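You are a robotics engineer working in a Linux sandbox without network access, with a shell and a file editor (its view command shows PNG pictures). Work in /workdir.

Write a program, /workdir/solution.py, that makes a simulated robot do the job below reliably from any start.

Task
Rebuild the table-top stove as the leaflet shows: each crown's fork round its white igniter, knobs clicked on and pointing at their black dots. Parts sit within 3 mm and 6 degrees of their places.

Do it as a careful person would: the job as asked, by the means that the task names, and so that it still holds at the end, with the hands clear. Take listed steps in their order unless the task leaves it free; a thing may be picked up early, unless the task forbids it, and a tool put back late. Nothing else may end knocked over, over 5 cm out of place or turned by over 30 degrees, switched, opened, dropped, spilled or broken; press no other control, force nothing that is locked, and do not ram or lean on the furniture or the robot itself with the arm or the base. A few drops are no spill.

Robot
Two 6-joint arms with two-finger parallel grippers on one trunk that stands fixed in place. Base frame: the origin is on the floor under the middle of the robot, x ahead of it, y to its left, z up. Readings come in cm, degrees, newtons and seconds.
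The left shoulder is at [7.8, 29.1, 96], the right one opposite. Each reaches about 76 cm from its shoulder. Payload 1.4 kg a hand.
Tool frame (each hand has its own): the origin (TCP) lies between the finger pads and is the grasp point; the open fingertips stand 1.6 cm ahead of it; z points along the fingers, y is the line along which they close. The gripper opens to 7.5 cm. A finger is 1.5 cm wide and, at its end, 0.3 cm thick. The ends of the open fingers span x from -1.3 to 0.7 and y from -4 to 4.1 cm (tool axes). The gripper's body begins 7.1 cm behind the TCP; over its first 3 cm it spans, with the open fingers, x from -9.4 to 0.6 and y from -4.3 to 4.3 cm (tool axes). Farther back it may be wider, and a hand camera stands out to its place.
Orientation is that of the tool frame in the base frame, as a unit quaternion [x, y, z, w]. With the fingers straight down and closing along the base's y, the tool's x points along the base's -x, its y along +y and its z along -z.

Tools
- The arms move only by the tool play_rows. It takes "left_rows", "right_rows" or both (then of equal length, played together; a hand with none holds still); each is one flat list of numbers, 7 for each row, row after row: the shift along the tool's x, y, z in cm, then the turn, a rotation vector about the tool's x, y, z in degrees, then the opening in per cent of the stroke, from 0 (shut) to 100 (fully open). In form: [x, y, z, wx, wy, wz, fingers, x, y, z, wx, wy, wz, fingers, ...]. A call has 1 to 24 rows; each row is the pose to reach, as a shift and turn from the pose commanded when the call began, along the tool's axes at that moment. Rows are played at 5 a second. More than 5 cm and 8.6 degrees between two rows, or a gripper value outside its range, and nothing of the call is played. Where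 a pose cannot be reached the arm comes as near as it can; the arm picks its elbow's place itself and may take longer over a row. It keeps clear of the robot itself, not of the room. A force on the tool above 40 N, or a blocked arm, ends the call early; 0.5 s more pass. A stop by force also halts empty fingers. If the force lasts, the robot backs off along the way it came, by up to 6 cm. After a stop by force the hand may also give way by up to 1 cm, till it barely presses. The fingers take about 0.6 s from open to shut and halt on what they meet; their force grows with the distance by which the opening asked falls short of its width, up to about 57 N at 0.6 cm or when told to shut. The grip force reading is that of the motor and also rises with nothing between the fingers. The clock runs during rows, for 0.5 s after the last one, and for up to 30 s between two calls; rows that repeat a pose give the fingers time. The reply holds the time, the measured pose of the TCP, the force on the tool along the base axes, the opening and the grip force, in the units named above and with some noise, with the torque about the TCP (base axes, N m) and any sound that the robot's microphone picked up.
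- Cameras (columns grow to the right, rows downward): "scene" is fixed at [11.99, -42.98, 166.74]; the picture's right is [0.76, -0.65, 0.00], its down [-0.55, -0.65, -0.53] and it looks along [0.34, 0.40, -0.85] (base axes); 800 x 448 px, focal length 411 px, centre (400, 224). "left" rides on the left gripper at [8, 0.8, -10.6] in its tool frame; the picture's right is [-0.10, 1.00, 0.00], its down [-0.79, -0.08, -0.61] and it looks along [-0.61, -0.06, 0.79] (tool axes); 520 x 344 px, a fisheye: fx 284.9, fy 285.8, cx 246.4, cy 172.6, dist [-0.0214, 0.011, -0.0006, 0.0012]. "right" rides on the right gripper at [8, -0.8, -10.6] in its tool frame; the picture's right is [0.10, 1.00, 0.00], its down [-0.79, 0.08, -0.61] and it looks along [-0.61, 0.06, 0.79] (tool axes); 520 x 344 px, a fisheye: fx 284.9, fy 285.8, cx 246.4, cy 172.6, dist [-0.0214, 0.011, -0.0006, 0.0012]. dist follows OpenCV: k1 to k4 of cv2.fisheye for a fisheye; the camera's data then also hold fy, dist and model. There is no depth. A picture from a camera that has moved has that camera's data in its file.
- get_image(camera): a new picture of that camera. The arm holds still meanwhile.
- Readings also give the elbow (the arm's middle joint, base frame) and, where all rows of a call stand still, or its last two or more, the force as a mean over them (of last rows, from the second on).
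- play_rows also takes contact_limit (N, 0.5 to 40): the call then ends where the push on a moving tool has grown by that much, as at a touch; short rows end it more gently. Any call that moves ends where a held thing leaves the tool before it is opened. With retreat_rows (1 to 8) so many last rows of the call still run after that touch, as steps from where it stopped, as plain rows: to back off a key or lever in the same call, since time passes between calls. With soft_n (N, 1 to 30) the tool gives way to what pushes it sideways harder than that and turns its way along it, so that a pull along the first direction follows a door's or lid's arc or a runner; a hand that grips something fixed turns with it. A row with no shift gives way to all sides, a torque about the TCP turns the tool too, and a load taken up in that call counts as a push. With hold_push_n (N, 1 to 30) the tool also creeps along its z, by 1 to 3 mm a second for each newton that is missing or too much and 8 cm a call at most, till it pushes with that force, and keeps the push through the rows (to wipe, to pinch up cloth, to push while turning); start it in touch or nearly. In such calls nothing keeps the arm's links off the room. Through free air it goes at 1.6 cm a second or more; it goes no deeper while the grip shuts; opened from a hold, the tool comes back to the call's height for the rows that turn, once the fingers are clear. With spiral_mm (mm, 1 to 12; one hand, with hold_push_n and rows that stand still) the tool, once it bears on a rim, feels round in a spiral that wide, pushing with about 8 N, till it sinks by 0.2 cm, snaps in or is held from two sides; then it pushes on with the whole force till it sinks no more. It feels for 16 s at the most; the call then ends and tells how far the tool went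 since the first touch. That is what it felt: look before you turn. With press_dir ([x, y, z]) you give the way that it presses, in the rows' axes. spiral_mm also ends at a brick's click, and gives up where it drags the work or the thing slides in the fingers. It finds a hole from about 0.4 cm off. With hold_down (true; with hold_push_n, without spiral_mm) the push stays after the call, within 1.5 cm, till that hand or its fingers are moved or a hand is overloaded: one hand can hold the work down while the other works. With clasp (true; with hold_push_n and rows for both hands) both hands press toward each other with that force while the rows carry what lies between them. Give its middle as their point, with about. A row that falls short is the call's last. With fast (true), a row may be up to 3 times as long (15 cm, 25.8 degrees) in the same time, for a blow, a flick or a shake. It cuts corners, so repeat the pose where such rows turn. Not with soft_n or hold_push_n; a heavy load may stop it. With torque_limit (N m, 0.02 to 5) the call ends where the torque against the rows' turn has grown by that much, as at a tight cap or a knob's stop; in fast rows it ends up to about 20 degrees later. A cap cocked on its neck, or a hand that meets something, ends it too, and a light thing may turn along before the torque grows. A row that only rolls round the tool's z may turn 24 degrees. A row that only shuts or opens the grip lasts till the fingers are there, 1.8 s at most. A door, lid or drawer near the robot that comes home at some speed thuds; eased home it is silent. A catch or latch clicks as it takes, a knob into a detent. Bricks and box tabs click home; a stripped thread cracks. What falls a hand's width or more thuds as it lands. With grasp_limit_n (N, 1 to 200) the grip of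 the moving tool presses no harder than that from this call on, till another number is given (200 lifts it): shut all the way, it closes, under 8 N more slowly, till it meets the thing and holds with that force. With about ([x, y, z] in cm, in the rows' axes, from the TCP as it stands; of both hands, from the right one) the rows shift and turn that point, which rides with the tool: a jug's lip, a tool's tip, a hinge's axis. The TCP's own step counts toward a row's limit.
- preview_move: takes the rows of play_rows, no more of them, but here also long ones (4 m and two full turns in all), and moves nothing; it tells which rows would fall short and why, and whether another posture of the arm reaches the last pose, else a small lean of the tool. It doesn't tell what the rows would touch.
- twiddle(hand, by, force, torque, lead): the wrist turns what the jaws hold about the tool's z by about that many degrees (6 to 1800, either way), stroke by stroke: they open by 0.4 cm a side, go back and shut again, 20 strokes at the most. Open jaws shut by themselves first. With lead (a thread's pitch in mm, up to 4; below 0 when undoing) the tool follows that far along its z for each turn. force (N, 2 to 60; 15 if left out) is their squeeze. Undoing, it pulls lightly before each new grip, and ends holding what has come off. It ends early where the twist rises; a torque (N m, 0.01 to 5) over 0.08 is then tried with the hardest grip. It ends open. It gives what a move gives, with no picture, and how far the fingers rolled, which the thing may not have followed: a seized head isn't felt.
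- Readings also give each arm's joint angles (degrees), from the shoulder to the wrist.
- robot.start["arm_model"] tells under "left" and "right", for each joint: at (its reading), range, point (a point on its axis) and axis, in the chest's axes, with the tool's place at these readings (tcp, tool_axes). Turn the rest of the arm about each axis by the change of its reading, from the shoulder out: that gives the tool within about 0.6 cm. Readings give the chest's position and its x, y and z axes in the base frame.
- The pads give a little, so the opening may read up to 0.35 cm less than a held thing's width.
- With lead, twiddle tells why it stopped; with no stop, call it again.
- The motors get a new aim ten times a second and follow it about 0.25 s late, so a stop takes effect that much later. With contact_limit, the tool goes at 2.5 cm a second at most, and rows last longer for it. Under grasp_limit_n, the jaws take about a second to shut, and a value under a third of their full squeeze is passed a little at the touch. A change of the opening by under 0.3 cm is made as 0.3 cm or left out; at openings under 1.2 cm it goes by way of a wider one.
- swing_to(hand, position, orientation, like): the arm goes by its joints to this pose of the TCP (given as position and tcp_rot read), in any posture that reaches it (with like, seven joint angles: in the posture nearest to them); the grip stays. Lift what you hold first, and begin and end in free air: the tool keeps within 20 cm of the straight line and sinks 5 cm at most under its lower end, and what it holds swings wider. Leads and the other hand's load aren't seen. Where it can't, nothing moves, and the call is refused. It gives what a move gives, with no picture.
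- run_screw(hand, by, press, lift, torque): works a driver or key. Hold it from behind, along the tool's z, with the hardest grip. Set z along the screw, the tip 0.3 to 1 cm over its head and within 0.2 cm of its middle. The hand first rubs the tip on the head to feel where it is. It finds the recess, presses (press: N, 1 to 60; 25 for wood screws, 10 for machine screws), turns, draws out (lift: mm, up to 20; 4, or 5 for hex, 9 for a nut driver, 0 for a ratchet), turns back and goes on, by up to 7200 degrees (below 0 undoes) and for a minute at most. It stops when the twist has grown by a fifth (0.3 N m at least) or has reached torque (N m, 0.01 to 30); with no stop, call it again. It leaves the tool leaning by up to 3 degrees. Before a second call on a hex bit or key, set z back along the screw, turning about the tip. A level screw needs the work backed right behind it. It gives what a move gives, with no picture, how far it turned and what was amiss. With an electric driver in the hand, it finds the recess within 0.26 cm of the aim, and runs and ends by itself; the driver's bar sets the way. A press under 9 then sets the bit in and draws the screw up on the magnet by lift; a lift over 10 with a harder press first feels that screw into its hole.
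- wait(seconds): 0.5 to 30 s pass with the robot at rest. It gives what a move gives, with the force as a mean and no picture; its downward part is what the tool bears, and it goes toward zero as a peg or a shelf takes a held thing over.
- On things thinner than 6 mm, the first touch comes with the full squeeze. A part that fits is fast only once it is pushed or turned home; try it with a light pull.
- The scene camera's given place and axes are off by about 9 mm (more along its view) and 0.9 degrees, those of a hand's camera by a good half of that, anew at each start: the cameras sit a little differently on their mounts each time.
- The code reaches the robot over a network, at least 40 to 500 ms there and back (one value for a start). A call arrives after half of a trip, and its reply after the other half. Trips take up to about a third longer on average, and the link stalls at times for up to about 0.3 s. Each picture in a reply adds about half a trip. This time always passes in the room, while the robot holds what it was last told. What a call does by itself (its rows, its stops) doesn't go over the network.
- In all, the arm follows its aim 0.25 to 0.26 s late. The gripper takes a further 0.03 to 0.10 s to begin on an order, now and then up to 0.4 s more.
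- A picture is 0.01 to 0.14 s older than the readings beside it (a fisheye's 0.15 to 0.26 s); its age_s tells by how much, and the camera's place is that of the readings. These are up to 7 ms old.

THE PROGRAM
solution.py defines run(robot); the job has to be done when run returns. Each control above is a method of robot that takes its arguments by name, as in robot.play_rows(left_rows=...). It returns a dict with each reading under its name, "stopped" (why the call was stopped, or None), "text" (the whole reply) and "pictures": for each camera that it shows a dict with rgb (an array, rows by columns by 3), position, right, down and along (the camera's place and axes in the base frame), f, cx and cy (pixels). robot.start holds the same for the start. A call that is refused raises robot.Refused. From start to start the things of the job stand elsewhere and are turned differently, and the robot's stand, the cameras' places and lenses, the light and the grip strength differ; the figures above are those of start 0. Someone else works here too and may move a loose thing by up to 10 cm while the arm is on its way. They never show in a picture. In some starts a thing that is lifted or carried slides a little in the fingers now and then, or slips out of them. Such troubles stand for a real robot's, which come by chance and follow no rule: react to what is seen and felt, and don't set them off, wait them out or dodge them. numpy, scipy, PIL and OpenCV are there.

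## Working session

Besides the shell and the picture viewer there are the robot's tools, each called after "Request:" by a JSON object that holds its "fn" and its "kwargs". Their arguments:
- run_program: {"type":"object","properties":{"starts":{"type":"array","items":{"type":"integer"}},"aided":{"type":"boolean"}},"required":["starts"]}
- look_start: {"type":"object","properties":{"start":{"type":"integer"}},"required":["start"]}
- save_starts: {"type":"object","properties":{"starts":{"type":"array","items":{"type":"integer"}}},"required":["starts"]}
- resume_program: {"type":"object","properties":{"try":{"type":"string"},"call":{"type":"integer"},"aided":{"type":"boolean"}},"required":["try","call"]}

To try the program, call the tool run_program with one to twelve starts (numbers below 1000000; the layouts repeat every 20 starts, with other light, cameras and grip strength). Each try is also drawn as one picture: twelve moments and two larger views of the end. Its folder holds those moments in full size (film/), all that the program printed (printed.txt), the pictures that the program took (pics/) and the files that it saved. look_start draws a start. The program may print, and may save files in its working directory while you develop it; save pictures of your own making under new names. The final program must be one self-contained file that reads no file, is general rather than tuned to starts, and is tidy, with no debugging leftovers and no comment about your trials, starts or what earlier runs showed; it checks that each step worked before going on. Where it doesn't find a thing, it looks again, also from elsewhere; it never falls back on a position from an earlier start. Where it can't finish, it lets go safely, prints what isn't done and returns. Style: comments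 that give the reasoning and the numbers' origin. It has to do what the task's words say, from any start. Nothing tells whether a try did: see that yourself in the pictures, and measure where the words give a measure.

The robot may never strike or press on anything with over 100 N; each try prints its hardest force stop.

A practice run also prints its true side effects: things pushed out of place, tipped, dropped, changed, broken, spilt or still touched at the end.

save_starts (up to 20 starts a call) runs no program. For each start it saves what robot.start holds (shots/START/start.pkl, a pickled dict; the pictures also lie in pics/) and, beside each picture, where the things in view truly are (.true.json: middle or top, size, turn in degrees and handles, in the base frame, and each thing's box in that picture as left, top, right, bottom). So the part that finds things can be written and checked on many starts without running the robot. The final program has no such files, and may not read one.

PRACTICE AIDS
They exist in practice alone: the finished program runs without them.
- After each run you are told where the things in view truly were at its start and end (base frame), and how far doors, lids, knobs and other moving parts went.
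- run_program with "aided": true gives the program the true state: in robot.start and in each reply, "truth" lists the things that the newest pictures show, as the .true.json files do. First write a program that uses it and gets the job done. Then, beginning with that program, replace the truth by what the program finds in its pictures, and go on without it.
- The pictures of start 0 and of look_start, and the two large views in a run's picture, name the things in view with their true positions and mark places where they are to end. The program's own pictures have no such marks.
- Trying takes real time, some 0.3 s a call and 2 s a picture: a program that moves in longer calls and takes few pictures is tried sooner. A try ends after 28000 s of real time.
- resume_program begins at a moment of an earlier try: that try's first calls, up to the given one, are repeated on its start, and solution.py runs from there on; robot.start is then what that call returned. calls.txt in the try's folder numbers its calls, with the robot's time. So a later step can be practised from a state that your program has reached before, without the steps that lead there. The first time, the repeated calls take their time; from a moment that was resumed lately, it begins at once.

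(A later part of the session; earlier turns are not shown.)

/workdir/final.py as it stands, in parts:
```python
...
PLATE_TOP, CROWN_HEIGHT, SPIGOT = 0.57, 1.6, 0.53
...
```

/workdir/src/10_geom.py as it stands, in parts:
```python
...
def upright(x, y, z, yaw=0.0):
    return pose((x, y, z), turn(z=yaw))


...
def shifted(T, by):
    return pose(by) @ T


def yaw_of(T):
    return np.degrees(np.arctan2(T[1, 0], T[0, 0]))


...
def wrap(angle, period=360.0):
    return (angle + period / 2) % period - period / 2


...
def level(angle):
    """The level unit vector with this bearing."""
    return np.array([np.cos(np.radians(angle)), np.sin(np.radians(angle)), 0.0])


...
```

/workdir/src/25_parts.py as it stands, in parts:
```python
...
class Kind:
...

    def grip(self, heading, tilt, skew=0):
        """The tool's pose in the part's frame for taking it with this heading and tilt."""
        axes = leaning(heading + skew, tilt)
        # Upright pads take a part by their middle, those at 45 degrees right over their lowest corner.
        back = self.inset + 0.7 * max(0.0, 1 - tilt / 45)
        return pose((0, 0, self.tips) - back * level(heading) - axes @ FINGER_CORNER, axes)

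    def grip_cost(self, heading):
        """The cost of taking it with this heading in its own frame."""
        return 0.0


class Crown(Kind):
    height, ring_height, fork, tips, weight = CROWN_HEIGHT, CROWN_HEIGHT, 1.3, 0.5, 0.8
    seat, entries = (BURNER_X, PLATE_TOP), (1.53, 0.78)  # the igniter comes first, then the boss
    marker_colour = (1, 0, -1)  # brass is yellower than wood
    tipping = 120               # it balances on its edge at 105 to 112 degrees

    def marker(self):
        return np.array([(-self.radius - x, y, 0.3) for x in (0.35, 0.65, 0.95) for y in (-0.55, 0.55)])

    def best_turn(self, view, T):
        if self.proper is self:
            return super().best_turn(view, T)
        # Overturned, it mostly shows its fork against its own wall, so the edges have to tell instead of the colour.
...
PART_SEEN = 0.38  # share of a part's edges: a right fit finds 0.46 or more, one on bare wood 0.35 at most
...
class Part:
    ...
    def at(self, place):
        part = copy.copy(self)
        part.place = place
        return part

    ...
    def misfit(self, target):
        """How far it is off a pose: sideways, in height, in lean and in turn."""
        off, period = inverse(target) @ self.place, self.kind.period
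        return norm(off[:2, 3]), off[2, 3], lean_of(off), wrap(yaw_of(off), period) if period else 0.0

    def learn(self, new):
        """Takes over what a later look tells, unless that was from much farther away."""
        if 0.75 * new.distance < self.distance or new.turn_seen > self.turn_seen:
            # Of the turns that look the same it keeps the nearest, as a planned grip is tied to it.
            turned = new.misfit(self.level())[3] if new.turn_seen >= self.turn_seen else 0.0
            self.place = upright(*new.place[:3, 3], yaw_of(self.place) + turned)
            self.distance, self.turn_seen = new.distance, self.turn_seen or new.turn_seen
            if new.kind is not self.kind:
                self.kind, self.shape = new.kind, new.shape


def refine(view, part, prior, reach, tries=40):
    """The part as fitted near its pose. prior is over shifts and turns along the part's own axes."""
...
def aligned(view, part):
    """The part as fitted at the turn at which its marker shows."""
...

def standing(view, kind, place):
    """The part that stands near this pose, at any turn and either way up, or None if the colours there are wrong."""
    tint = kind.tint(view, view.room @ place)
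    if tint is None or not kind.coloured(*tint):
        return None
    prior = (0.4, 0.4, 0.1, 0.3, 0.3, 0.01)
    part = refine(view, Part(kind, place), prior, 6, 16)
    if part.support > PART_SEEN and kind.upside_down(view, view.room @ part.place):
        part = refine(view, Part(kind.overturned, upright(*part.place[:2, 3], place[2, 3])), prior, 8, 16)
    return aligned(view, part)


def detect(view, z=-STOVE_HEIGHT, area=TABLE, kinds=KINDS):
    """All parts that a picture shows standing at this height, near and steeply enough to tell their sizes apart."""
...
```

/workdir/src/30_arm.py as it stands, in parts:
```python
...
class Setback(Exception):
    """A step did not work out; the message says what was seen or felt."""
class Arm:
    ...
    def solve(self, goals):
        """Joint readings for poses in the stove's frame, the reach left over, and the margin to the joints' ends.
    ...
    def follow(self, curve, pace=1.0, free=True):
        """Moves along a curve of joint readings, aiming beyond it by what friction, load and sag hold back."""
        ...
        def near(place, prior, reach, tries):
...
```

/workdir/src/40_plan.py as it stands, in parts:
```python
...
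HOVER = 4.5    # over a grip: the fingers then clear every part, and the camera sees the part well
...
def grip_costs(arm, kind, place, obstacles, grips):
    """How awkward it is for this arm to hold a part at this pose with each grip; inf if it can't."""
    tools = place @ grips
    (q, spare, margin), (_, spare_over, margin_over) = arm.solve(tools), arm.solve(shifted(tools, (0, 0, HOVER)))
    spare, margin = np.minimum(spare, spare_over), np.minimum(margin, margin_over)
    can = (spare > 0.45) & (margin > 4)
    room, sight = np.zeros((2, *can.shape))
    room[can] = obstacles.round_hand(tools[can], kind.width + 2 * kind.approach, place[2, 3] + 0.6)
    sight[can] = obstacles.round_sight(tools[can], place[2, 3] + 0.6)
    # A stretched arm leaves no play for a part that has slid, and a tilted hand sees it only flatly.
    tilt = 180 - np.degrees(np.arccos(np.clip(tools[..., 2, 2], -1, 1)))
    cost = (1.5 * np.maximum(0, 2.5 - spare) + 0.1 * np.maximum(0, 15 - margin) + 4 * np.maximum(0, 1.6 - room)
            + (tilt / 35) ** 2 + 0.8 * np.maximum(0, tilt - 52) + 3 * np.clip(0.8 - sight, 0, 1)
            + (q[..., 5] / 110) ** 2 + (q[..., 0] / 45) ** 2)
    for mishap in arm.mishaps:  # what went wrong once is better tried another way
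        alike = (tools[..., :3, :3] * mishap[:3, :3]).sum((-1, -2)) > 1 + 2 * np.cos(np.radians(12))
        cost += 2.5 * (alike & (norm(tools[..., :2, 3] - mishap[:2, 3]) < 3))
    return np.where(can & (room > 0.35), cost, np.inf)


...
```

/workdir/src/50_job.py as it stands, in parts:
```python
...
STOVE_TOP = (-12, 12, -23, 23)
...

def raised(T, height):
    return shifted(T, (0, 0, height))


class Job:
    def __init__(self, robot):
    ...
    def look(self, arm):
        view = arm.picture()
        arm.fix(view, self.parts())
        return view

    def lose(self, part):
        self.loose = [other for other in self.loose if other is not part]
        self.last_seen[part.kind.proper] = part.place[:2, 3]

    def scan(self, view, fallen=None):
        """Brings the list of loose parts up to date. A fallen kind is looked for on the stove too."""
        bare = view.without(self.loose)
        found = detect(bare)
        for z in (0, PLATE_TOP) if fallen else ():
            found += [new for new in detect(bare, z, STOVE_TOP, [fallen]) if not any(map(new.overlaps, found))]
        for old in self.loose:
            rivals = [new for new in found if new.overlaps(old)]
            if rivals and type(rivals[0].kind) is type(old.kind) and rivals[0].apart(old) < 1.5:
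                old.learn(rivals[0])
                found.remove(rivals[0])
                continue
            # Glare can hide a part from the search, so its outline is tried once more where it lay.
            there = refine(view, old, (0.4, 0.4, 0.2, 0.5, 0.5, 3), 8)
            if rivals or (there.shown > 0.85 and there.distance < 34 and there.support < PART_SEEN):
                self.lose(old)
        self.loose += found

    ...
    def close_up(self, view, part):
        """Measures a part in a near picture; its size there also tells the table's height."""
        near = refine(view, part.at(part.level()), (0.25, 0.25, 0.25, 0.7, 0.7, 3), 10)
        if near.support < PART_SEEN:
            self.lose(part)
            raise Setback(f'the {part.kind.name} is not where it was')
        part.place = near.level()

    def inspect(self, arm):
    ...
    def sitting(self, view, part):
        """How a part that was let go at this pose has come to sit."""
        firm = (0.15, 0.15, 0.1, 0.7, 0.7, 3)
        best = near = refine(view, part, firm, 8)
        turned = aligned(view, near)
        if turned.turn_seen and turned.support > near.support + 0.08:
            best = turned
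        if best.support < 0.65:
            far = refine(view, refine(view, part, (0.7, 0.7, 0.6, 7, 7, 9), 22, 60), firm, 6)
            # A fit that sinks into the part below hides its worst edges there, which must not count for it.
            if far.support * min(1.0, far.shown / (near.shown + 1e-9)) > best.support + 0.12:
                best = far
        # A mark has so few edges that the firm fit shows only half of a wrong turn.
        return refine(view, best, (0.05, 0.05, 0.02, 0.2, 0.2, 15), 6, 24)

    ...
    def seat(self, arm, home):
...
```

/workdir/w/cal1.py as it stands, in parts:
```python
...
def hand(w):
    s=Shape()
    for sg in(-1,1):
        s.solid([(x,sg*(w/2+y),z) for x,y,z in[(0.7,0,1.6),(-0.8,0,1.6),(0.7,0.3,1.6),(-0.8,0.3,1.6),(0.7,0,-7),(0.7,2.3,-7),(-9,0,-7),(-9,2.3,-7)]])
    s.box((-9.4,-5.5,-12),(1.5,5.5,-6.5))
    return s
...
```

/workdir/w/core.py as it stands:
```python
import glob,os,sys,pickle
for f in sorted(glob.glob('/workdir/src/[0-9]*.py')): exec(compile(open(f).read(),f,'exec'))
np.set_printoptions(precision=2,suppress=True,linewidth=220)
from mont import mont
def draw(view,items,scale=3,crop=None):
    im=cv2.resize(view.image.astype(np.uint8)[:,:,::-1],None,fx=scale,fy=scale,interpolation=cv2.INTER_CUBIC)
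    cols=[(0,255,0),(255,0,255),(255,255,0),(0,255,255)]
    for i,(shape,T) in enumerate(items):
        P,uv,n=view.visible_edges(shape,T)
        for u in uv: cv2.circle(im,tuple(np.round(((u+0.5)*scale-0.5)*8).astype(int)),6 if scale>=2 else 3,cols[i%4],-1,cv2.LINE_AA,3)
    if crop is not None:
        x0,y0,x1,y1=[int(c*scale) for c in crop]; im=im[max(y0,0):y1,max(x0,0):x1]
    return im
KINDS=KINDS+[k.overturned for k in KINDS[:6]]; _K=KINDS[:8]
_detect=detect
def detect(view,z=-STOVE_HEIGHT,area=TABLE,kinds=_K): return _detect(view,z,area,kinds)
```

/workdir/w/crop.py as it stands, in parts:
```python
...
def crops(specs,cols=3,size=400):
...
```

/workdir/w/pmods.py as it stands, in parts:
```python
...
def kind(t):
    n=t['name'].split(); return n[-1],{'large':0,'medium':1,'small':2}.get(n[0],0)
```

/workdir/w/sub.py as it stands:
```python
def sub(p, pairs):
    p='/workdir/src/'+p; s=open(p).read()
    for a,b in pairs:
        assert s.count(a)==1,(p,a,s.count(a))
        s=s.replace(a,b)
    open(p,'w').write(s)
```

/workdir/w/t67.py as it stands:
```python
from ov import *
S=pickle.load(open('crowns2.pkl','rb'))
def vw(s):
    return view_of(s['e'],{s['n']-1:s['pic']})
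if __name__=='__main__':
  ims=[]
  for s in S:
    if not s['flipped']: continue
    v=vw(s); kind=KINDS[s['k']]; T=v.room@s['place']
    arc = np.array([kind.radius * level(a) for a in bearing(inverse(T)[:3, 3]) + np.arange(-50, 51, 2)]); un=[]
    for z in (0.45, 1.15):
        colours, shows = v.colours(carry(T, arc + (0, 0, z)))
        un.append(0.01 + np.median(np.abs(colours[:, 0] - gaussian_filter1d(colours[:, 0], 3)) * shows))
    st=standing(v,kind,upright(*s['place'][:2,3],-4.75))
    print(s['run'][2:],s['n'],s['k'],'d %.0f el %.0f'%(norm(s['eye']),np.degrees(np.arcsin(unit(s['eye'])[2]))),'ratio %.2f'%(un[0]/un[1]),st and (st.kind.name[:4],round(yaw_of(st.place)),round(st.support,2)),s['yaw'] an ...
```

```bash
cd /workdir && cat src/20_vision.py src/12_kin.py w/dbg.py
```

```text
# ----------------------------------------------------------------------------------------------
# Pictures, and fitting shapes to their edges.
# ----------------------------------------------------------------------------------------------

FAINT_STEP = 5.0  # grey levels per pixel: above the grain of the wood and of the cameras


class View:
    """A picture with its lens, and what is known of the camera's place."""

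    def __init__(self, picture):
        self.image = picture['rgb'].astype(np.float32)
        self.focal = np.array([picture['f'], picture.get('fy', picture['f'])])
        self.centre = np.array([picture['cx'], picture['cy']])
        self.bend = picture.get('dist') if picture.get('model') == 'fisheye' else None
        axes = np.array([picture['right'], picture['down'], picture['along']]).T
        self.told = pose(picture['position'], Rotation.from_matrix(axes).as_matrix())
        self.room = None    # the stove's frame as seen from the camera
        self.blockers = []  # (shape, pose in the camera's frame) of what may hide a thing
        smooth = cv2.GaussianBlur(self.image, (0, 0), 0.8)
        gy, gx = np.gradient(smooth, axis=(0, 1))
        tensor = np.stack([(gx * gx).sum(2), (gx * gy).sum(2), (gy * gy).sum(2)], axis=2)
        # Direction and strength of the edges; the strength levels off, so that faint edges count too.
        self.grain = tensor / (tensor[..., :1] + tensor[..., 2:] + FAINT_STEP ** 2)

    def without(self, parts):
        """The same view, with these parts not counted as hiding anything."""
        view, shapes = copy.copy(self), [part.shape for part in parts]
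        view.blockers = [blocker for blocker in self.blockers if blocker[0] not in shapes]
        return view

    def pixels(self, points):
        """Where points in the camera's frame show."""
        x, z = points[..., :2], points[..., 2:]
        if self.bend is None:
            return x / np.maximum(z, 1e-3) * self.focal + self.centre
        r = norm(x)[..., None] + 1e-9
        t = np.arctan2(r, z)
        t = t * np.polyval([*self.bend[::-1], 1], np.minimum(t, 1.3) ** 2)
        return x * t / r * self.focal + self.centre

    def inside(self, uv, margin):
        size = np.array(self.image.shape[1::-1])
        return ((uv > margin) & (uv < size - 1 - margin)).all(-1)

    def sample(self, uv, image=None):
        flat = uv.reshape(-1, uv.shape[-2], 2).astype(np.float32)
        image = self.image if image is None else image
        out = cv2.remap(image, flat[..., 0], flat[..., 1], cv2.INTER_LINEAR, borderMode=cv2.BORDER_REPLICATE)
        return out.reshape(uv.shape[:-1] + image.shape[2:])

    def free(self, points, but=None, grow=0.15):
        """Which points (camera's frame) are in the picture and not behind something."""
        free = self.inside(self.pixels(points), 4)
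        for shape, T in self.blockers:
            if shape is not but and free.any():
                back = inverse(T)
                free[free] = ~shape.hides(back[:3, 3], carry(back, points[free]), grow)
        return free

    def visible_edges(self, shape, T):
        """The samples of a shape, at T in the camera's frame, that can be seen."""
        eye = inverse(T)[:3, 3]
        P, tangents = shape.edges(eye)
        keep = self.free(carry(T, P), but=shape)
        keep[keep] = ~shape.hides(eye, P[keep], -0.02)
        P, tangents = P[keep], tangents[keep]
        uv = self.pixels(carry(T, P))
        along = unit(self.pixels(carry(T, P + 0.01 * tangents)) - uv)
        return P, uv, along[:, ::-1] * (1, -1)

    def colours(self, points):
        """The logarithms of red, green and blue at points (camera's frame), and which of them show."""
        return np.log(self.sample(self.pixels(points)) + 8), self.free(points)

    def ring_scores(self, area, z, templates, cell=0.2):
        """The places on a level plane where the edges run in circles, for each set of radii.

        area is (x from, x to, y from, y to). Gives lists of (score, x, y), the best first.
        """
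        x, y = np.meshgrid(np.arange(*area[:2], 4 * cell), np.arange(*area[2:], 4 * cell), indexing='ij')
        points = carry(self.room, np.stack([x, y, np.full_like(x, z)], axis=2))
        free = self.free(points.reshape(-1, 3)).reshape(x.shape)
        rows, columns = np.indices((4 * x.shape[0] - 3, 4 * x.shape[1] - 3), np.float32) / 4
        uv, free = (cv2.remap(coarse.astype(np.float32), columns, rows, cv2.INTER_LINEAR)
                    for coarse in (self.pixels(points), free))
        (ux, vx), (uy, vy) = (np.moveaxis(np.gradient(uv, axis=k), 2, 0) for k in (0, 1))
        xx, xy, yy = np.moveaxis(self.sample(uv, self.grain), 2, 0)
        a = xx * ux * ux + 2 * xy * ux * vx + yy * vx * vx
        b = xx * ux * uy + xy * (ux * vy + uy * vx) + yy * vx * vy
        c = xx * uy * uy + 2 * xy * uy * vy + yy * vy * vy
        strength = (xx + yy) / (a + c + 1e-9) * (free > 0.9)
        found = []
        for radii in templates:
            half = int(1.15 * max(radii) / cell) + 3
            dx, dy = (np.indices((2 * half + 1,) * 2) - half) * cell
            ring = sum(np.exp(-0.5 * ((np.hypot(dx, dy) - r) / max(0.6 * cell, 0.05 * r)) ** 2) / r for r in radii)
            angle = 2 * np.arctan2(dy, dx)
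            score = sum(cv2.filter2D(part * strength, -1, ring * wave(angle), borderType=cv2.BORDER_CONSTANT)
                        for part, wave in ((a - c, np.cos), (2 * b, np.sin))) / ring.sum()
            i, j = np.nonzero((score == cv2.dilate(score, np.ones((15, 15)))) & (score > 0.15))
            found.append(sorted(zip(score[i, j], area[0] + i * cell, area[2] + j * cell), reverse=True))
        return found

    def steps_across(self, uv, normals, reach):
        """Colour steps on a line of +-reach pixels across each sample: offsets and heights."""
        s = np.arange(-reach - 2, reach + 2.01, 0.5)
        line = uv[:, None] + s[:, None] * normals[:, None]
        along = normals[:, None, ::-1] * (1, -1)
        colours = sum(self.sample(line + k * along) for k in (-1.2, 0, 1.2)) / 3
        slope = gaussian_filter1d(colours, 1.3, axis=1, order=1) * 2
        g = norm(slope)
        before, here, after = g[:, 2:-4], g[:, 3:-3], g[:, 4:-2]
        peak = (here > before) & (here >= after)
        offset = s[3:-3] + 0.25 * (before - after) / np.minimum(before - 2 * here + after, -1e-6)
        best = np.argsort(-here * peak, axis=1)[:, :max(2, int(reach * 0.6))]
        rows = np.arange(len(uv))[:, None]
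        return (offset * peak)[rows, best], (here * peak)[rows, best]


class Match:
    """What fit() found: the parameters, their covariance, and how well the edges bear them out."""

    def __init__(self, x, covariance, support, count, score):
        self.x, self.covariance, self.support, self.count, self.score = x, covariance, support, count, score


def gather(terms, x, reach):
    """Edge candidates near each visible sample, and how the samples move with the parameters."""
    J, offsets, weights, owners = [], [], [], []
    for i, (view, shape, place) in enumerate(terms):
        P, uv, normals = view.visible_edges(shape, place(x))
        if not len(P):
            continue
        J.append(np.stack([((view.pixels(carry(place(x + d), P)) - uv) * normals).sum(1) / 1e-3
                           for d in np.eye(len(x)) * 1e-3], axis=1))
        offset, height = view.steps_across(uv, normals, reach)
        offsets.append(offset)
        weights.append(height ** 2 / (height ** 2 + FAINT_STEP ** 2))
        owners.append(np.full(len(P), i))
    return [np.concatenate(a) for a in (J, offsets, weights, owners)] if J else None


def settle(J, offsets, weights, pull, x, starts, widths):
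    """Soft matching of samples to candidates, from several starts at once, each narrowed at its own rate."""
    d = starts - x
    for width in widths:
        miss = offsets - (d @ J.T)[..., None]
        near = weights * np.exp(-0.5 * (miss / width[:, None, None]) ** 2)
        total = near.sum(-1) + 0.25
        noise = 3 * np.maximum(width[:, None], 1.0) ** 2  # neighbouring samples err together
        H = (J.T * (near.sum(-1) / total / noise)[:, None]) @ J + pull
        g = ((near * offsets).sum(-1) / total / noise) @ J - pull @ x
        d = np.linalg.solve(H, g[..., None])[..., 0]
    score = np.log(total / 0.25).sum(1) - 0.5 * (((x + d) @ pull) * (x + d)).sum(1)
    best = score.argmax()
    return x + d[best], H[best], near[best].max(-1), score[best]


def fit(terms, prior, reach=8, tries=12):
    """Fits parameters x, zero but for the prior (covariance or deviations), to edges in pictures.

    Each term is (view, shape, place), where place(x) is the shape's pose in the camera's frame.
    """
    prior = np.diag(np.square(prior)) if np.ndim(prior) == 1 else prior
    pull = np.linalg.inv(prior)
    x = np.zeros(len(pull))
    for wide in (True, False, False):
        found = gather(terms, x, reach if wide else 3)
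        if found is None:
            return Match(x, prior, np.zeros(len(terms)), np.zeros(len(terms)), 0.0)
        J, offsets, weights, owners = found
        starts, widths = x[None], np.array([[1.0], [0.8], [0.7], [0.7]])
        if wide:
            starts = np.random.default_rng(0).standard_normal((tries, len(x))) @ np.linalg.cholesky(prior).T
            starts *= np.minimum(1, 0.5 * reach / (np.sqrt(((starts @ J.T) ** 2).mean(1, keepdims=True)) + 1e-9))
            starts[0] = 0
            # A wide match reaches far, but is drawn off by shadows beside faint edges.
            widths = np.geomspace(np.geomspace(max(reach / 3.5, 1.0), 1.2, tries), 0.8, 10)
        x, H, near, score = settle(J, offsets, weights, pull, x, starts, widths)
    count = np.bincount(owners, minlength=len(terms))
    support = np.bincount(owners, near, len(terms)) / np.maximum(count, 1)
    return Match(x, np.linalg.inv(H), support, count, score)


# ----------------------------------------------------------------------------------------------
# The arm's geometry, from robot.start["arm_model"]: a turret, three parallel pitch joints, a
# sideways wrist joint and a roll. side is 1 for the left arm and -1 for its mirror image.
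# ----------------------------------------------------------------------------------------------

DOWN = np.diag([-1.0, 1.0, -1.0])
UPPER_ARM, FOREARM, WRIST = 26.4, np.array([-6.0, 0.0, 24.5]), 7.4
WRIST_TO_TCP = np.array([4.4, 0.0, 16.63])
STRAIGHT = np.degrees(np.arctan2(-FOREARM[0], FOREARM[2]))  # the elbow's reading when it is straight
LOWEST, HIGHEST = np.array([[-148, -88, STRAIGHT, -88, 2, -118], [173, 118, 175, 88, 178, 118]])


def turret(side):
    return np.array([6.0, 30.0 * side, 96.0])


def leaning(heading, tilt):
    """Tool axes with the fingers tilted from straight down towards this heading, the camera behind."""
    return turn(z=heading) @ turn(y=-tilt) @ DOWN


def forward(side, q):
    T = upright(*turret(side), -side * q[0])
    for link, joint in (((2, 0, 0), turn(y=q[1])), ((0, 0, UPPER_ARM), turn(y=q[2])), (FOREARM, turn(y=q[3] - 180)),
                        ((0, 0, -WRIST), turn(x=side * (q[4] - 90)) @ turn(z=side * q[5]) @ DOWN)):
        T = T @ pose(link, joint)
    return T @ pose(WRIST_TO_TCP)


def joints_for(side, T):
    """The elbow-up joint angles for poses T (..., 4, 4), and how many cm of reach are left over."""
    wrist = T[..., :3, 3] - T[..., :3, :3] @ WRIST_TO_TCP - turret(side)
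    azimuth = np.arctan2(wrist[..., 1], wrist[..., 0])
    c, s = np.cos(azimuth)[..., None], np.sin(azimuth)[..., None]
    R = T[..., :3, :3] @ DOWN
    x, y, z = c * R[..., 0, :] + s * R[..., 1, :], c * R[..., 1, :] - s * R[..., 0, :], R[..., 2, :]
    pitch, sideways = np.arctan2(x[..., 2], z[..., 2]), np.arcsin(np.clip(-y[..., 2], -1, 1))
    out = norm(wrist[..., :2]) - 2 + WRIST * np.sin(pitch)
    up = wrist[..., 2] + WRIST * np.cos(pitch)
    span, forearm = np.hypot(out, up), norm(FOREARM)
    bend = np.arccos(np.clip((span ** 2 - UPPER_ARM ** 2 - forearm ** 2) / (2 * UPPER_ARM * forearm), -1, 1))
    shoulder = np.arctan2(out, up) - np.arctan2(forearm * np.sin(bend), UPPER_ARM + forearm * np.cos(bend))
    elbow = bend + np.radians(STRAIGHT)
    q = np.stack([-side * azimuth, shoulder, elbow, pitch + np.pi - shoulder - elbow, np.pi / 2 + side * sideways,
                  side * np.arctan2(y[..., 0], y[..., 1])], axis=-1)
    return np.degrees(q), UPPER_ARM + forearm - span


def jacobian(side, q):
    """Shift (cm) and turn (degrees) of the tool along its own axes for a degree of each joint."""
    back = inverse(forward(side, q))
    return np.stack([unstep(back @ forward(side, q + d)) for d in np.eye(6) * 0.01], axis=1) / 0.01


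# ---- development logging (not part of the final program) ----
import pickle, time, traceback, functools, builtins
SPENT = {}; LOG = []; CALLS = []; CTX = []; NPIC = [0]; NCALL = [0]; LAST = {}; LINES = []; BRIEF = []
ALLK = KINDS + [k.overturned for k in KINDS[:6]]
np.set_printoptions(precision=2, suppress=True, linewidth=200)
def P(*a): LINES.append('  ' * len(CTX) + ' '.join(str(x) for x in a))
def print(*a): P(*a); BRIEF.append('c%d ' % NCALL[0] + ' '.join(str(x) for x in a))
def _wrap(cls, name, before=None, after=None, nest=False):
    f = getattr(cls, name, None)
    if f is None: return
    def g(*a, **k):
        if before: before(*a, **k)
        if nest: CTX.append(name)
        try: r = f(*a, **k)
        finally:
            if nest: CTX.pop()
        if after: after(r, *a, **k)
        return r
    setattr(cls, name, g)
class Spy:
    def __init__(s, robot): s._r = robot; s.start = robot.start; s.Refused = robot.Refused
    def __getattr__(s, n):
        f = getattr(s._r, n)
        def g(**k):
            t0 = time.time(); r = f(**k); NCALL[0] += 1; SPENT[n] = SPENT.get(n, 0) + time.time() - t0
            if n == 'get_image': NPIC[0] += 1
            if 'time' in r: LAST['r'] = r
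            if 'truth' in r: LAST['truth'] = r['truth']
            for line in r.get('text', '').split('\n'):
                if 'heard' in line.lower(): (P if 'snap' in line else print)('SOUND', line[:160])
                if 'out of reach' in line: print('SHORT', line[55:200])
            if r.get('stopped'): print('STOP', r['stopped'][11:].replace('the ', ''))
            return r
        return g
_wrap(Arm, 'fit_stove', after=lambda r, *a: LAST.update(m=r, marks='') if len(a) < 8 else LAST.update(marks=' marks %.2f/%d d%.2f' % (r.support @ r.count / max(1, r.count.sum()), r.count[1:].sum(), norm(r.x[:3]))))
_wrap(Arm, 'play', after=lambda r, arm, path: CALLS.append(dict(call=NCALL[0], hand=arm.name, ctx=list(CTX), q=arm.q, aim=arm.aim, tool=arm.tool(), width=arm.width, force=LAST['r'][arm.name + '_ft_force'], rows=len(path))))
def _fix(r, arm, view, things):
    m = LAST['m']; r = m.count[0] > 110 and m.support[0] > STOVE_SEEN
    LOG.append(dict(n=NPIC[0], call=NCALL[0], hand=arm.name, ctx=list(CTX), room=view.room, mount=arm.mount, width=arm.width, tool=arm.tool(), q=arm.q, aim=arm.aim,
        things=[(ALLK.index(p.kind), p.place) for p in things], held=arm.held and (ALLK.index(arm.held.kind), arm.held.place), truth=LAST.get('truth'), fixed=r, sup=m.support[0], cnt=m.count[0], u=arm.unknowns.copy()))
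    LAST['fix'] = '#%d c%d fix%s %.2f/%d d%.2f' % (NPIC[0], NCALL[0], '' if r else ' NO', m.support[0], m.count[0], norm(m.x[:3])) + LAST['marks']
    if not arm.held: P(LAST['fix'])
_wrap(Arm, 'fix', after=_fix)
def _load(r, arm, view, *a):
    T = arm.tool() @ arm.held.place; LOG[-1]['held'] = (ALLK.index(arm.held.kind), arm.held.place); LOG[-1]['taken'] = LAST['taken']
    P(LAST['fix'], 'load%s %.2f' % ('' if r else ' NO', arm.held.support), 'SLID' if arm.taken is not LAST['taken'] else '', unstep(inverse(arm.held.place) @ LAST['taken']).round(1), 'at', T[:3, 3], 'lean %.1f yaw %.1f w %.2f' % (lean_of(T), yaw_of(T), arm.width))
_wrap(Arm, 'fit_load', before=lambda arm, v: LAST.update(taken=arm.taken), after=_load)
def _scan(r, job, view, *a):
    LOG[-1]['found'] = [(ALLK.index(p.kind), p.place) for p in job.loose]; P('loose', len(job.loose), ' '.join('%s(%.0f,%.0f%s)' % (''.join(w[0] for w in p.kind.name.split()), *p.place[:2, 3], '^' if p.place[2, 3] > -2 else '') for p in job.loose))
_wrap(Job, 'scan', after=_scan)
_wrap(Job, 'close_up', after=lambda r, job, view, part: (LOG[-1].update(found=[(ALLK.index(part.kind), part.place)]), P('close', part.place[:3, 3], '%.1f' % yaw_of(part.place), 'miss', (part.place @ LAST['plan'].taking - job.active.tool())[:3, 3])))
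def _sit(r, job, view, part):
    LOG[-1].update(found=[(ALLK.index(r.kind), r.place)] + (LOG[-1]['found'] if 'home' in LOG[-1] else []), home=part.place); P('SITS', r.kind.name, '%.2f' % r.support, np.round(r.misfit(part.place), 2))
_wrap(Job, 'sitting', after=_sit)
_wrap(Job, 'take', nest=True, before=lambda job, p: (LAST.update(plan=p), P('TAKE', p.part.kind.name, p.arm.name, p.part.place[:3, 3], 'tilt %d head %d cost %.1f' % (180 - lean_of(p.holding), bearing(-(p.part.place @ p.taking)[:3, 0]), p.cost), 'final' if p.final else p.target[:2, 3], 'c%d' % NCALL[0])))
for n in ('review', 'tip_over', 'seat', 'set_down', 'clear_hand', 'survey', 'explore', 'click', 'push_in', 'lower', 'let_go'): _wrap(Job, n, nest=True, before=(lambda n: lambda *a, **k: P(n, 'c%d' % NCALL[0], np.round(a[1:4], 0) if n == 'survey' else ''))(n))
_wrap(Arm, 'press', after=lambda r, arm, f: P('press %.0f' % -f[-1][2], (arm.tool() @ arm.held.place)[:3, 3] if arm.held else '', LAST['r'].get(arm.name + '_mean force', LAST['r'][arm.name + '_ft_force'])))
def _pic(r, arm):
    d = unstep(inverse(forward(arm.side, LAST['q0'])) @ forward(arm.side, arm.q)); LAST.setdefault('creep', []).append(d)
_wrap(Arm, 'picture', before=lambda arm: LAST.update(q0=arm.q), after=_pic)
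def _way(c, job, arm, q):
    ob = job.obstacles(); tools = np.array([arm.tool(c(s)) for s in np.linspace(0, 1, 41)]); room = ob.round_hand(tools, arm.width)
    if arm.held: room = np.minimum(room, ob.round_load(arm.held, tools))
    X = tools[:, :3, 3]; far = np.minimum(norm(X[:, :2] - X[0, :2]), norm(X[:, :2] - X[-1, :2])) > 3.5
    if far.any() and room[far].min() < 1.5 or room.min() < min(room[0], room[-1], 1.5) - 0.4: P('TIGHT way %.1f ends %.1f %.1f' % (room.min(), room[0], room[-1]), X[0].round(), X[-1].round(), 'at', X[room.argmin()].round())
_wrap(Job, 'way', after=_way)
_run = run
def run(robot):
    t0 = time.time()
    try: _run(Spy(robot))
    except Exception: print(traceback.format_exc())
    finally:
        pickle.dump(dict(log=LOG, calls=CALLS, creep=LAST.get('creep'), truth=robot.start.get('truth')), open('log.pkl', 'wb'))
        open('log.txt', 'w').write('\n'.join(LINES) + '\n')
        builtins.print(' | '.join(b.replace('Setback: the ', '')[:60] for b in BRIEF if 'did not get there' not in b)[:700]); builtins.print('calls', NCALL[0], 'pics', NPIC[0], 'robot time', LAST['r']['time'], 'real %.0f' % (time.time() - t0))
```

```bash
cd /workdir/w && cat x3.py; echo -----; cat x6.py; echo -----; cat x_resume.py; echo ----; cat x5.py; echo ----; cat crop.py; echo ----; cat sub.py; ls ../runs | tail -30
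```

```text
def _run(robot):
    job = Job(robot); job.explore()
    done = []
    for kind, angle in ((CROWNS[0], 125), (CROWNS[2], 125), (DISCS[2], 112), (KNOB, 90), (KNOB, 125)):
        for _ in range(3):
            try:
                kind.tipping = angle
                fake = copy.copy(kind); fake.proper = None
                cands = [p for p in job.loose if p.kind is kind and p not in done]
                plans = [(plan_for(Part(fake, p.place), None if 0 else kind.home(0), job.arms, job.obstacles(p)), p) for p in cands]
                plans = [x for x in plans if x[0]]
                if not plans: print('no plan', kind.name); break
                plan, p = min(plans, key=lambda x: x[0].cost); plan.part = p
                job.take(plan)
                if not plan.final: job.set_down(plan.arm, plan.target); continue
                job.tip_over(plan.arm, p, plan.tilt); xy = job.last_seen[kind]
                job.survey(*xy); job.survey(*xy, 35)
                print('MESSED', kind.name, xy, [(t['name'][:14], t['centre'], t['tilt']) for t in LAST['truth'] if t['tilt'] > 5 and 'leaf' not in t['name']][-1:])
                break
            except Setback as s: job.clear_hand(s)
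        del kind.tipping
    job.park()
-----

def _run(robot):
    job = Job(robot); job.explore()
    for kind, angle in ((CROWNS[0], 125), (CROWNS[2], 125)):
        for _ in range(3):
            try:
                kind.tipping = angle
                fake = copy.copy(kind); fake.proper = None
                cands = [p for p in job.loose if p.kind is kind]
                plans = [(plan_for(Part(fake, p.place), kind.home(0), job.arms, job.obstacles(p)), p) for p in cands]
                plans = [x for x in plans if x[0]]
                if not plans: print('no plan', kind.name); break
                plan, p = min(plans, key=lambda x: x[0].cost); plan.part = p
                job.take(plan)
                if not plan.final: job.set_down(plan.arm, plan.target); continue
                job.tip_over(plan.arm, p, plan.tilt); xy = job.last_seen[kind]
                job.survey(*xy); job.survey(*xy, 35)
                print('MESSED', kind.name, xy)
                P([(t['name'][:14], t['centre'], t['tilt']) for t in LAST['truth'] if t['tilt'] > 5 and 'leaf' not in t['name']])
                break
            except Setback as s: job.clear_hand(s)
        del kind.tipping
    any(job.complete(STEPS[:3]) for _ in range(4))
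    job.park()
-----

# ---- resume helper ----
def fresh(robot):
    robot = Spy(robot); start = dict(robot.wait(seconds=0.5)); NPIC[0] -= 2
    start['pictures'] = {n: robot.get_image(camera=n)['pictures'][n] for n in ('left', 'right')}; NPIC[0] += 2
    robot.start = start
    return robot
def _run(robot):
    robot = fresh(robot._r)
    job = Job(robot)
    for kind, station in STEPS[:DONE]: job.seated[kind, station] = Part(kind, kind.home(station))
    ACTION(job)
----
DONE = 12
ALLOWED = (0.27, 0.27, 5, 2)
def ACTION(job):
    job.explore()
    any(job.complete(STEPS) for _ in range(4))
    job.park()
----
# crop.py RUN x y z half n1 n2 ...  -> a.png (raw crops round a point in the stove frame)
from ov import *
def crops(specs,cols=3,size=400):
    rows=[]
    for r,n,pt,half in specs:
        run,L,pics=load(r); e=[e for e in L['log'] if e['n']==n][-1]; v=view_of(e,pics); c=carry(v.room,pt); u=v.pixels(c); h=half*285/norm(c)
        M=np.array([[1,0,0],[0,1,0]],float)*(-size/2/h); M[:,2]=size/2+u*size/2/h
        im=cv2.warpAffine(v.image.astype(np.uint8)[:,:,::-1].copy(),M,(size,int(size)),flags=cv2.INTER_CUBIC)[size//10:-size//10].copy(); cv2.putText(im,'%s #%d'%(r[4:],n),(5,18),0,0.55,(0,255,255),2); rows.append(im)
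    while len(rows)%cols: rows.append(0*rows[0])
    cv2.imwrite('a.png',np.vstack([np.hstack(rows[i:i+cols]) for i in range(0,len(rows),cols)]))
----
def sub(p, pairs):
    p='/workdir/src/'+p; s=open(p).read()
    for a,b in pairs:
        assert s.count(a)==1,(p,a,s.count(a))
        s=s.replace(a,b)
    open(p,'w').write(s)
021_start2
022_start18
023_start0
023_start10
023_start11
023_start13
023_start15
023_start17
023_start2
023_start3
023_start4
023_start5
023_start7
023_start9
024_start9
025_start9
026_start9
027_start3
027_start6
028_start21
029_start21
029_start26
029_start27
029_start29
029_start32
029_start33
029_start34
029_start35
029_start37
029_start39
```

```bash
cd /workdir/w && cat t78.py; echo ----; cat t72.py; echo ----; cat t57.py; echo; echo ----; cat common.py 2>/dev/null | head -60; cat ov.py
```

```text
from t67 import *
R=pickle.load(open('crowns4.pkl','rb')); el=lambda r:np.degrees(np.arcsin(unit(r['eye'])[2]))
run,L,pics=load('029_start29')
for n,c,yaw in ((12,(-20.2,14.72),-57),(13,(-20.2,14.72),-57),(17,(-20.12,11.89),76),(18,(-20.12,11.89),76)):
    e=[e for e in L['log'] if e['n']==n][-1]; e2=dict(e); e2['things']=[t for t in e['things'] if norm(t[1][:2,3]-c)>2]; pl=upright(*c,-4.75,yaw)
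    R.append(dict(run='029_start29',n=n,k=0,flipped=False,e=e2,place=pl,yaw=yaw,eye=inverse(e['room'])[:3,3]-pl[:3,3],pic=pics[n-1]))
U=[r for r in R if not r['flipped']]; rel=lambda r:wrap(r['yaw']+180-bearing(r['eye']))
V=[vw(r) for r in U]
for mc in ((1,0,-1),(0,1,-1),(0,1.3,-1.3),(-0.5,2,-1.5)):
    Crown.marker_colour=mc
    for r,v in zip(U,V):
        v.blockers=[b for b in v.blockers[:3]]+([v.blockers[-1]] if r['e']['held'] else [])
        st=standing(v,KINDS[r['k']],upright(*r['place'][:2,3],-4.75)); r['new']=st and (st.kind is not KINDS[r['k']],yaw_of(st.place),st.turn_seen,st.support)
    key='new'; err=lambda r:wrap(r[key][1]-r['yaw']) if r[key] else 99
    print(mc,'seen&right',sum(bool(r[key] and r[key][2] and abs(err(r))<10) for r in U),'unseen in view',[(round(el(r)),round(rel(r)),round(err(r))) for r in U if r[key] and not r[key][2] and abs(rel(r))<115],'none',sum(not r[key] for r in U))
    print('  seen but wrong',[(r['run'][2:],r['n'],round(el(r)),round(rel(r)),round(err(r))) for r in U if r[key] and r[key][2] and abs(err(r))>10])
print([(r['n'],round(el(r)),r['new']) for r in U[-4:]])
----
from t67 import *
R=pickle.load(open('crowns4.pkl','rb')); el=lambda r:np.degrees(np.arcsin(unit(r['eye'])[2]))
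X=[]
for r in R:
    v=vw(r); kind=KINDS[r['k']]; st=standing(v,kind,upright(*r['place'][:2,3],-4.75))
    r['new']=st and (st.kind is not kind,yaw_of(st.place),st.turn_seen,st.support)
U=[r for r in R if not r['flipped']]; rel=lambda r:wrap(r['yaw']+180-bearing(r['eye']))
for key in ('st','new'):
    err=lambda r:wrap(r[key][1]-r['yaw']) if r[key] else 99
    print(key,'seen&right',sum(bool(r[key] and r[key][2] and abs(err(r))<10) for r in U),'unseen in view',[(round(el(r)),round(rel(r)),round(err(r))) for r in U if r[key] and not r[key][2] and abs(rel(r))<115],'none',sum(not r[key] for r in U))
    print('  seen but wrong',[(r['run'][2:],r['n'],round(el(r)),round(rel(r)),round(err(r))) for r in U if r[key] and r[key][2] and abs(err(r))>10])
print([(r['n'],r['new'][0],round(r['new'][1]),round(r['new'][3],2).item()) for r in R if r['flipped'] and r['new']])
----
# seated-part check replay for all kinds, and tool-space lags
from ov import *
import collections
res=collections.defaultdict(list); lags=[]
for r in sorted(glob.glob('/workdir/runs/02[2-3]*')):
    L=pickle.load(open(r+'/log.pkl','rb')); pics=[f for f in sorted(glob.glob(r+'/pics/*.png'),key=lambda f:int(os.path.basename(f).split('_')[0])) if not os.path.basename(f).startswith('000_')]
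    for c in L['calls']:
        if c['ctx'][-1:] in (['survey'],['take'],['seat']): lags.append(norm((jacobian(1 if c['hand']=='left' else -1,c['q'])@(c['aim']-c['q'])).reshape(2,3)))
    for e in L['log']:
        if 'home' not in e: continue
        for k,pl in e['found']:
            kind=KINDS[k]; y=min(STATIONS,key=lambda y:abs(y-pl[1,3])); home=kind.home(y)@upright(0,0,0,90*round(yaw_of(pl)/90) if kind is SUPPORT else 0)
            st=[t for t in e['truth'] if t['name']=='table-top stove'][0]; W=upright(*st['centre'][:2],78.75,st['yaw']+90)@home
            c=[t for t in e['truth'] if kind.name.split()[-1] in t['name'] and norm(np.array(t['centre'][:2])-W[:2,3])<1.5]
            true=wrap(c[0]['yaw']-st['yaw'],kind.period) if c and kind.period else 0
            e2=dict(e); e2['things']=[t for t in e['things'] if not (t[0]==k and norm(t[1][:3,3]-home[:3,3])<1)]; v=view_of(e2,pics)
            for d in (-8,0,8) if kind.period else (0,):
                p=Job.sitting(None,v,Part(kind,home@upright(0,0,0,d))); m=p.misfit(home)
                res[kind.name.split()[-1],d].append((*m[:3],m[3]-true,p.support))
for k,x in sorted(res.items()): x=np.array(x); print(k,len(x),'mean',x.mean(0),'sd',x.std(0),'max',np.abs(x[:,:4]).max(0),'min sup %.2f'%x[:,4].min())
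lags=np.array(lags); print(np.percentile(lags,[50,99,100],axis=0))

----
# usage: ov.py RUN n1 n2 ... [-z zoom] [-raw]
from core import *
import json
def load(run):
    run=sorted(glob.glob('/workdir/runs/%s*'%run))[0]
    L=pickle.load(open(run+'/log.pkl','rb'))
    pics=[f for f in sorted(glob.glob(run+'/pics/*.png'),key=lambda f:int(os.path.basename(f).split('_')[0])) if not os.path.basename(f).startswith('000_')]
    return run,L,pics
def picture(f):
    d=json.load(open(f[:-4]+'.json')); d['rgb']=cv2.imread(f)[:,:,::-1].copy(); return d
def view_of(e,pics):
    v=View(picture(pics[e['n']-1])); v.room=e['room']; hand=inverse(e['mount'])
    v.blockers=[(hand_shape(e['width']),hand),(STOVE,v.room),(LEAFLET,v.room)]+[(KINDS[k].shape,v.room@p) for k,p in e['things']]
    if e['held']: v.blockers.append((KINDS[e['held'][0]].shape,hand@e['held'][1]))
    return v
if __name__=='__main__':
    a=sys.argv[1:]; raw='-raw' in a; z=float(a[a.index('-z')+1]) if '-z' in a else 0
    ns=[int(x) for x in a[1:(a.index('-z') if '-z' in a else None)] if x[0]!='-']
    run,L,pics=load(a[0]); ims=[]
    for n in ns:
        e=[e for e in L['log'] if e['n']==n][-1]; v=view_of(e,pics); hand=inverse(e['mount'])
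        items=[(STOVE,v.room)]+([(KINDS[e['held'][0]].shape,hand@e['held'][1])] if e['held'] else [])+[(KINDS[k].shape,v.room@p) for k,p in e.get('found',[])]
        if z:
            u=v.pixels(carry(hand,(0.3,0,1.0))); w,h=int(380/z),int(250/z); u=np.round(u)
            im=draw(v,[] if raw else items,z,(u[0]-w,u[1]-h,u[0]+w,u[1]+h))
        else: im=draw(v,[] if raw else items,1.5)
        im=np.ascontiguousarray(im[::-1,::-1]); cv2.putText(im,'#%d'%n,(5,20),0,0.7,(0,255,255),2); ims.append(im)
    H=max(i.shape[0] for i in ims); W=max(i.shape[1] for i in ims); ims=[np.pad(i,((0,H-i.shape[0]),(0,W-i.shape[1]),(0,0))) for i in ims]
    if len(ims)>1 and len(ims)%2: ims.append(0*ims[0])
    cv2.imwrite('/workdir/w/a.png',np.vstack([np.hstack(ims[i:i+2]) for i in range(0,len(ims),2)]))
```

```bash
cd /workdir/w && cp -r ../src ../src_bak_030 && cat > e1.py <<'EOF'
from sub import sub
sub('10_geom.py',[('''def yaw_of(T):''','''def raised(T, height):
    return shifted(T, (0, 0, height))


def yaw_of(T):''')])
sub('50_job.py',[('''def raised(T, height):
    return shifted(T, (0, 0, height))


''',''),
('''        near = refine(view, part.at(part.level()), (0.25, 0.25, 0.25, 0.7, 0.7, 3), 10)
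        if near.support < PART_SEEN:
            self.lose(part)
            raise Setback(f'the {part.kind.name} is not where it was')
        part.place = near.level()
''','''        near = realigned(view, refine(view, part.at(part.level()), (0.25, 0.25, 0.25, 0.7, 0.7, 3), 10))
        if near.support < PART_SEEN:
            self.lose(part)
            raise Setback(f'the {part.kind.name} is not where it was')
        if abs(part.follow(near)) > 12:
            raise Setback(f'the {part.kind.name} is turned otherwise than it seemed')
'''),
('''        best = near = refine(view, part, firm, 8)
        turned = aligned(view, near)
        if turned.turn_seen and turned.support > near.support + 0.08:
            best = turned
''','''        near = refine(view, part, firm, 8)
        best = realigned(view, near)
'''),
('''        for z in (0, PLATE_TOP) if fallen else ():
            found += [new for new in detect(bare, z, STOVE_TOP, [fallen]) if not any(map(new.overlaps, found))]
''','''        for z in {0, PLATE_TOP, fallen.seat[1]} if fallen else ():
            known = found + [part for part in self.seated.values() if type(part.kind) is type(fallen)]
            found += [new for new in detect(bare, z, STOVE_TOP, [fallen]) if not any(map(new.overlaps, known))]
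'''),
])
sub('40_plan.py',[('arm.solve(shifted(tools, (0, 0, HOVER)))','arm.solve(raised(tools, HOVER))')])
sub('25_parts.py',[
("    marker_colour = (1, 0, -1)  # brass is yellower than wood\n","    marker_colour = (0, 1, -1)  # brass is yellower than wood, and than a red knob beside it\n"),
('''    def grip_cost(self, heading):
        # At 90 degrees a finger would close on the fork. To be tipped over, it needs the fork towards the hand.
        aside = abs(wrap(heading, 180 if self.proper is self else 360))
        return 0.0 if aside < 40 else 2.0 if aside < 50 else np.inf
''','''    def grip(self, heading, tilt, skew=0):
        # With the fork to the side, a finger has to stay over it.
        return raised(super().grip(heading, tilt, skew), 0.35 * (abs(wrap(heading, 180)) > 50))

    def grip_cost(self, heading):
        # So shallow a grip is the last resort. To be tipped over, it needs the fork towards the hand.
        aside = abs(wrap(heading, 180 if self.proper is self else 360))
        return 0.0 if aside < 40 else 2.0 if aside < 50 else 20.0 if self.proper is self else np.inf
'''),
('''    def learn(self, new):
        """Takes over what a later look tells, unless that was from much farther away."""
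        if 0.75 * new.distance < self.distance or new.turn_seen > self.turn_seen:
            # Of the turns that look the same it keeps the nearest, as a planned grip is tied to it.
            turned = new.misfit(self.level())[3] if new.turn_seen >= self.turn_seen else 0.0
            self.place = upright(*new.place[:3, 3], yaw_of(self.place) + turned)
''','''    def follow(self, new):
        """Takes over the pose from a later look. Tells by how much that turns it."""
        # Of the turns that look the same it keeps the nearest, as a planned grip is tied to it.
        turned = new.misfit(self.level())[3] if new.turn_seen >= self.turn_seen else 0.0
        self.place = upright(*new.place[:3, 3], yaw_of(self.place) + turned)
        return turned

    def learn(self, new):
        """Takes over what a later look tells, unless that was from much farther away."""
        if 0.75 * new.distance < self.distance or new.turn_seen > self.turn_seen:
            self.follow(new)
'''),
('''def standing(view, kind, place):''','''def realigned(view, part):
    """The fitted part, at another turn if its marker shows there and its edges fit plainly better."""
    turned = aligned(view, part)
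    return turned if turned.turn_seen and turned.support > part.support + 0.08 else part


def standing(view, kind, place):'''),
])
EOF
python e1.py && cd .. && ./mk.sh && cat w/core.py | head -30; grep -n "MESSED\|no plan" runs/019*/log.txt runs/019*/printed.txt | cut -c1-220
```

```text
import glob,os,sys,pickle
for f in sorted(glob.glob('/workdir/src/[0-9]*.py')): exec(compile(open(f).read(),f,'exec'))
np.set_printoptions(precision=2,suppress=True,linewidth=220)
from mont import mont
def draw(view,items,scale=3,crop=None):
    im=cv2.resize(view.image.astype(np.uint8)[:,:,::-1],None,fx=scale,fy=scale,interpolation=cv2.INTER_CUBIC)
    cols=[(0,255,0),(255,0,255),(255,255,0),(0,255,255)]
    for i,(shape,T) in enumerate(items):
        P,uv,n=view.visible_edges(shape,T)
        for u in uv: cv2.circle(im,tuple(np.round(((u+0.5)*scale-0.5)*8).astype(int)),6 if scale>=2 else 3,cols[i%4],-1,cv2.LINE_AA,3)
    if crop is not None:
        x0,y0,x1,y1=[int(c*scale) for c in crop]; im=im[max(y0,0):y1,max(x0,0):x1]
    return im
KINDS=KINDS+[k.overturned for k in KINDS[:6]]; _K=KINDS[:8]
_detect=detect
def detect(view,z=-STOVE_HEIGHT,area=TABLE,kinds=_K): return _detect(view,z,area,kinds)
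runs/019_start2/log.txt:46:MESSED large crown [-15.11  17.49] [('large burner c', [38.0, 19.9, 74.8], 180)]
runs/019_start2/log.txt:61:no plan small crown
runs/019_start2/log.txt:87:MESSED small disc [-15.51  -8.59] [('small burner d', [37.3, -0.8, 74.6], 180)]
runs/019_start2/log.txt:104:MESSED knob [-11.48  27.96] [('small burner d', [37.3, -0.8, 74.6], 180)]
runs/019_start2/log.txt:121:MESSED knob [-16.01 -26.55] [('small burner d', [37.3, -0.8, 74.6], 180)]
runs/019_start7/log.txt:56:no plan large crown
runs/019_start7/log.txt:90:no plan small crown
runs/019_start2/printed.txt:1:c57 MESSED large crown [-15.11  17.49] [('large burner c', [ | c74 Setback: a move was refused: row 1 steps farther than a  | c75 Setback: a move was refused: row 1 steps farther than a  | c
runs/019_start7/printed.txt:1:c67 large crown is not where it was. | c69 no plan large crown | c86 Setback: something holds the left arm back. | c89 STOP row 14 (left hand): force on tool passed its limit  | c114 Setback
```

```bash
cd /workdir/w && grep -n "MESSED knob" -B8 ../runs/019_start2/log.txt | grep "#" | cut -c1-80; grep -n "^ *#1[12][0-9] " ../runs/029_start37/log.txt | cut -c1-100 | head -20
```

```text
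99-  #31 c139 fix 0.67/598 d0.18
102-  #32 c142 fix 0.61/402 d0.16
116-  #37 c166 fix 0.62/512 d0.11
119-  #38 c169 fix 0.72/595 d0.09
321:  #110 c484 fix NO 0.98/4 d0.03 marks 0.84/93 d0.15
323:  #111 c490 fix NO 0.96/4 d0.02 marks 0.83/93 d0.07
326:  #112 c495 fix 0.73/275 d0.14 load 0.76  [ 0.   0.   0.   0.  -0.2  0.1] at [ -7.83 -14.06   4.
327:  #113 c501 fix 0.76/204 d0.08 load 0.73  [ 0.   0.   0.   0.  -0.1  0.1] at [ -7.81 -14.24   1.
328:  #114 c507 fix 0.76/213 d0.07 load 0.75  [ 0.   0.   0.  -0.  -0.3  0.3] at [ -7.7  -14.06   1.
331:    #115 c511 fix 0.76/191 d0.06 load 0.73  [ 0.   0.  -0.   0.   0.1  0.1] at [ -7.64 -14.04   
340:  #116 c520 fix 0.61/332 d0.16
344:  #117 c524 fix NO 0.84/37 d0.19 marks 0.84/93 d0.19
347:  #118 c527 fix NO 0.95/10 d0.10 marks 0.77/93 d0.11
349:  #119 c530 fix NO 0.93/13 d0.12 marks 0.81/93 d0.08
357:  #120 c539 fix 0.65/116 d0.13
360:  #121 c542 fix 0.78/274 d0.06
363:  #122 c545 fix 0.81/191 d0.14
365:  #123 c549 fix 0.84/211 d0.04
370:  #124 c554 fix 0.77/298 d0.05
373:  #125 c557 fix 0.79/233 d0.09
376:  #126 c560 fix 0.83/173 d0.04
378:  #127 c563 fix 0.82/170 d0.05
389:  #128 c575 fix 0.73/255 d0.21 load 0.76  [ 0.  -0.1  0.  -0.1 -0.4 -0. ] at [-7.53  0.23  4.05]
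390:  #129 c581 fix 0.77/219 d0.07 load 0.76  [ 0.  -0.1  0.  -0.  -0.4 -0.1] at [-7.7   0.03  1.64]
```

```bash
cd /workdir/w && python -c "
from crop import *
crops([('029_start37',120,(-17.5,16,-3.5),4),('019_start2',31,(-11.5,28,-3.5),8),('019_start2',32,(-11.5,28,-3.5),8),('029_start37',122,(-17.5,16,-3.5),4),('019_start2',37,(-16,-26.5,-3.5),8),('019_start2',38,(-16,-26.5,-3.5),8)])"
```

```text
(no output)
```

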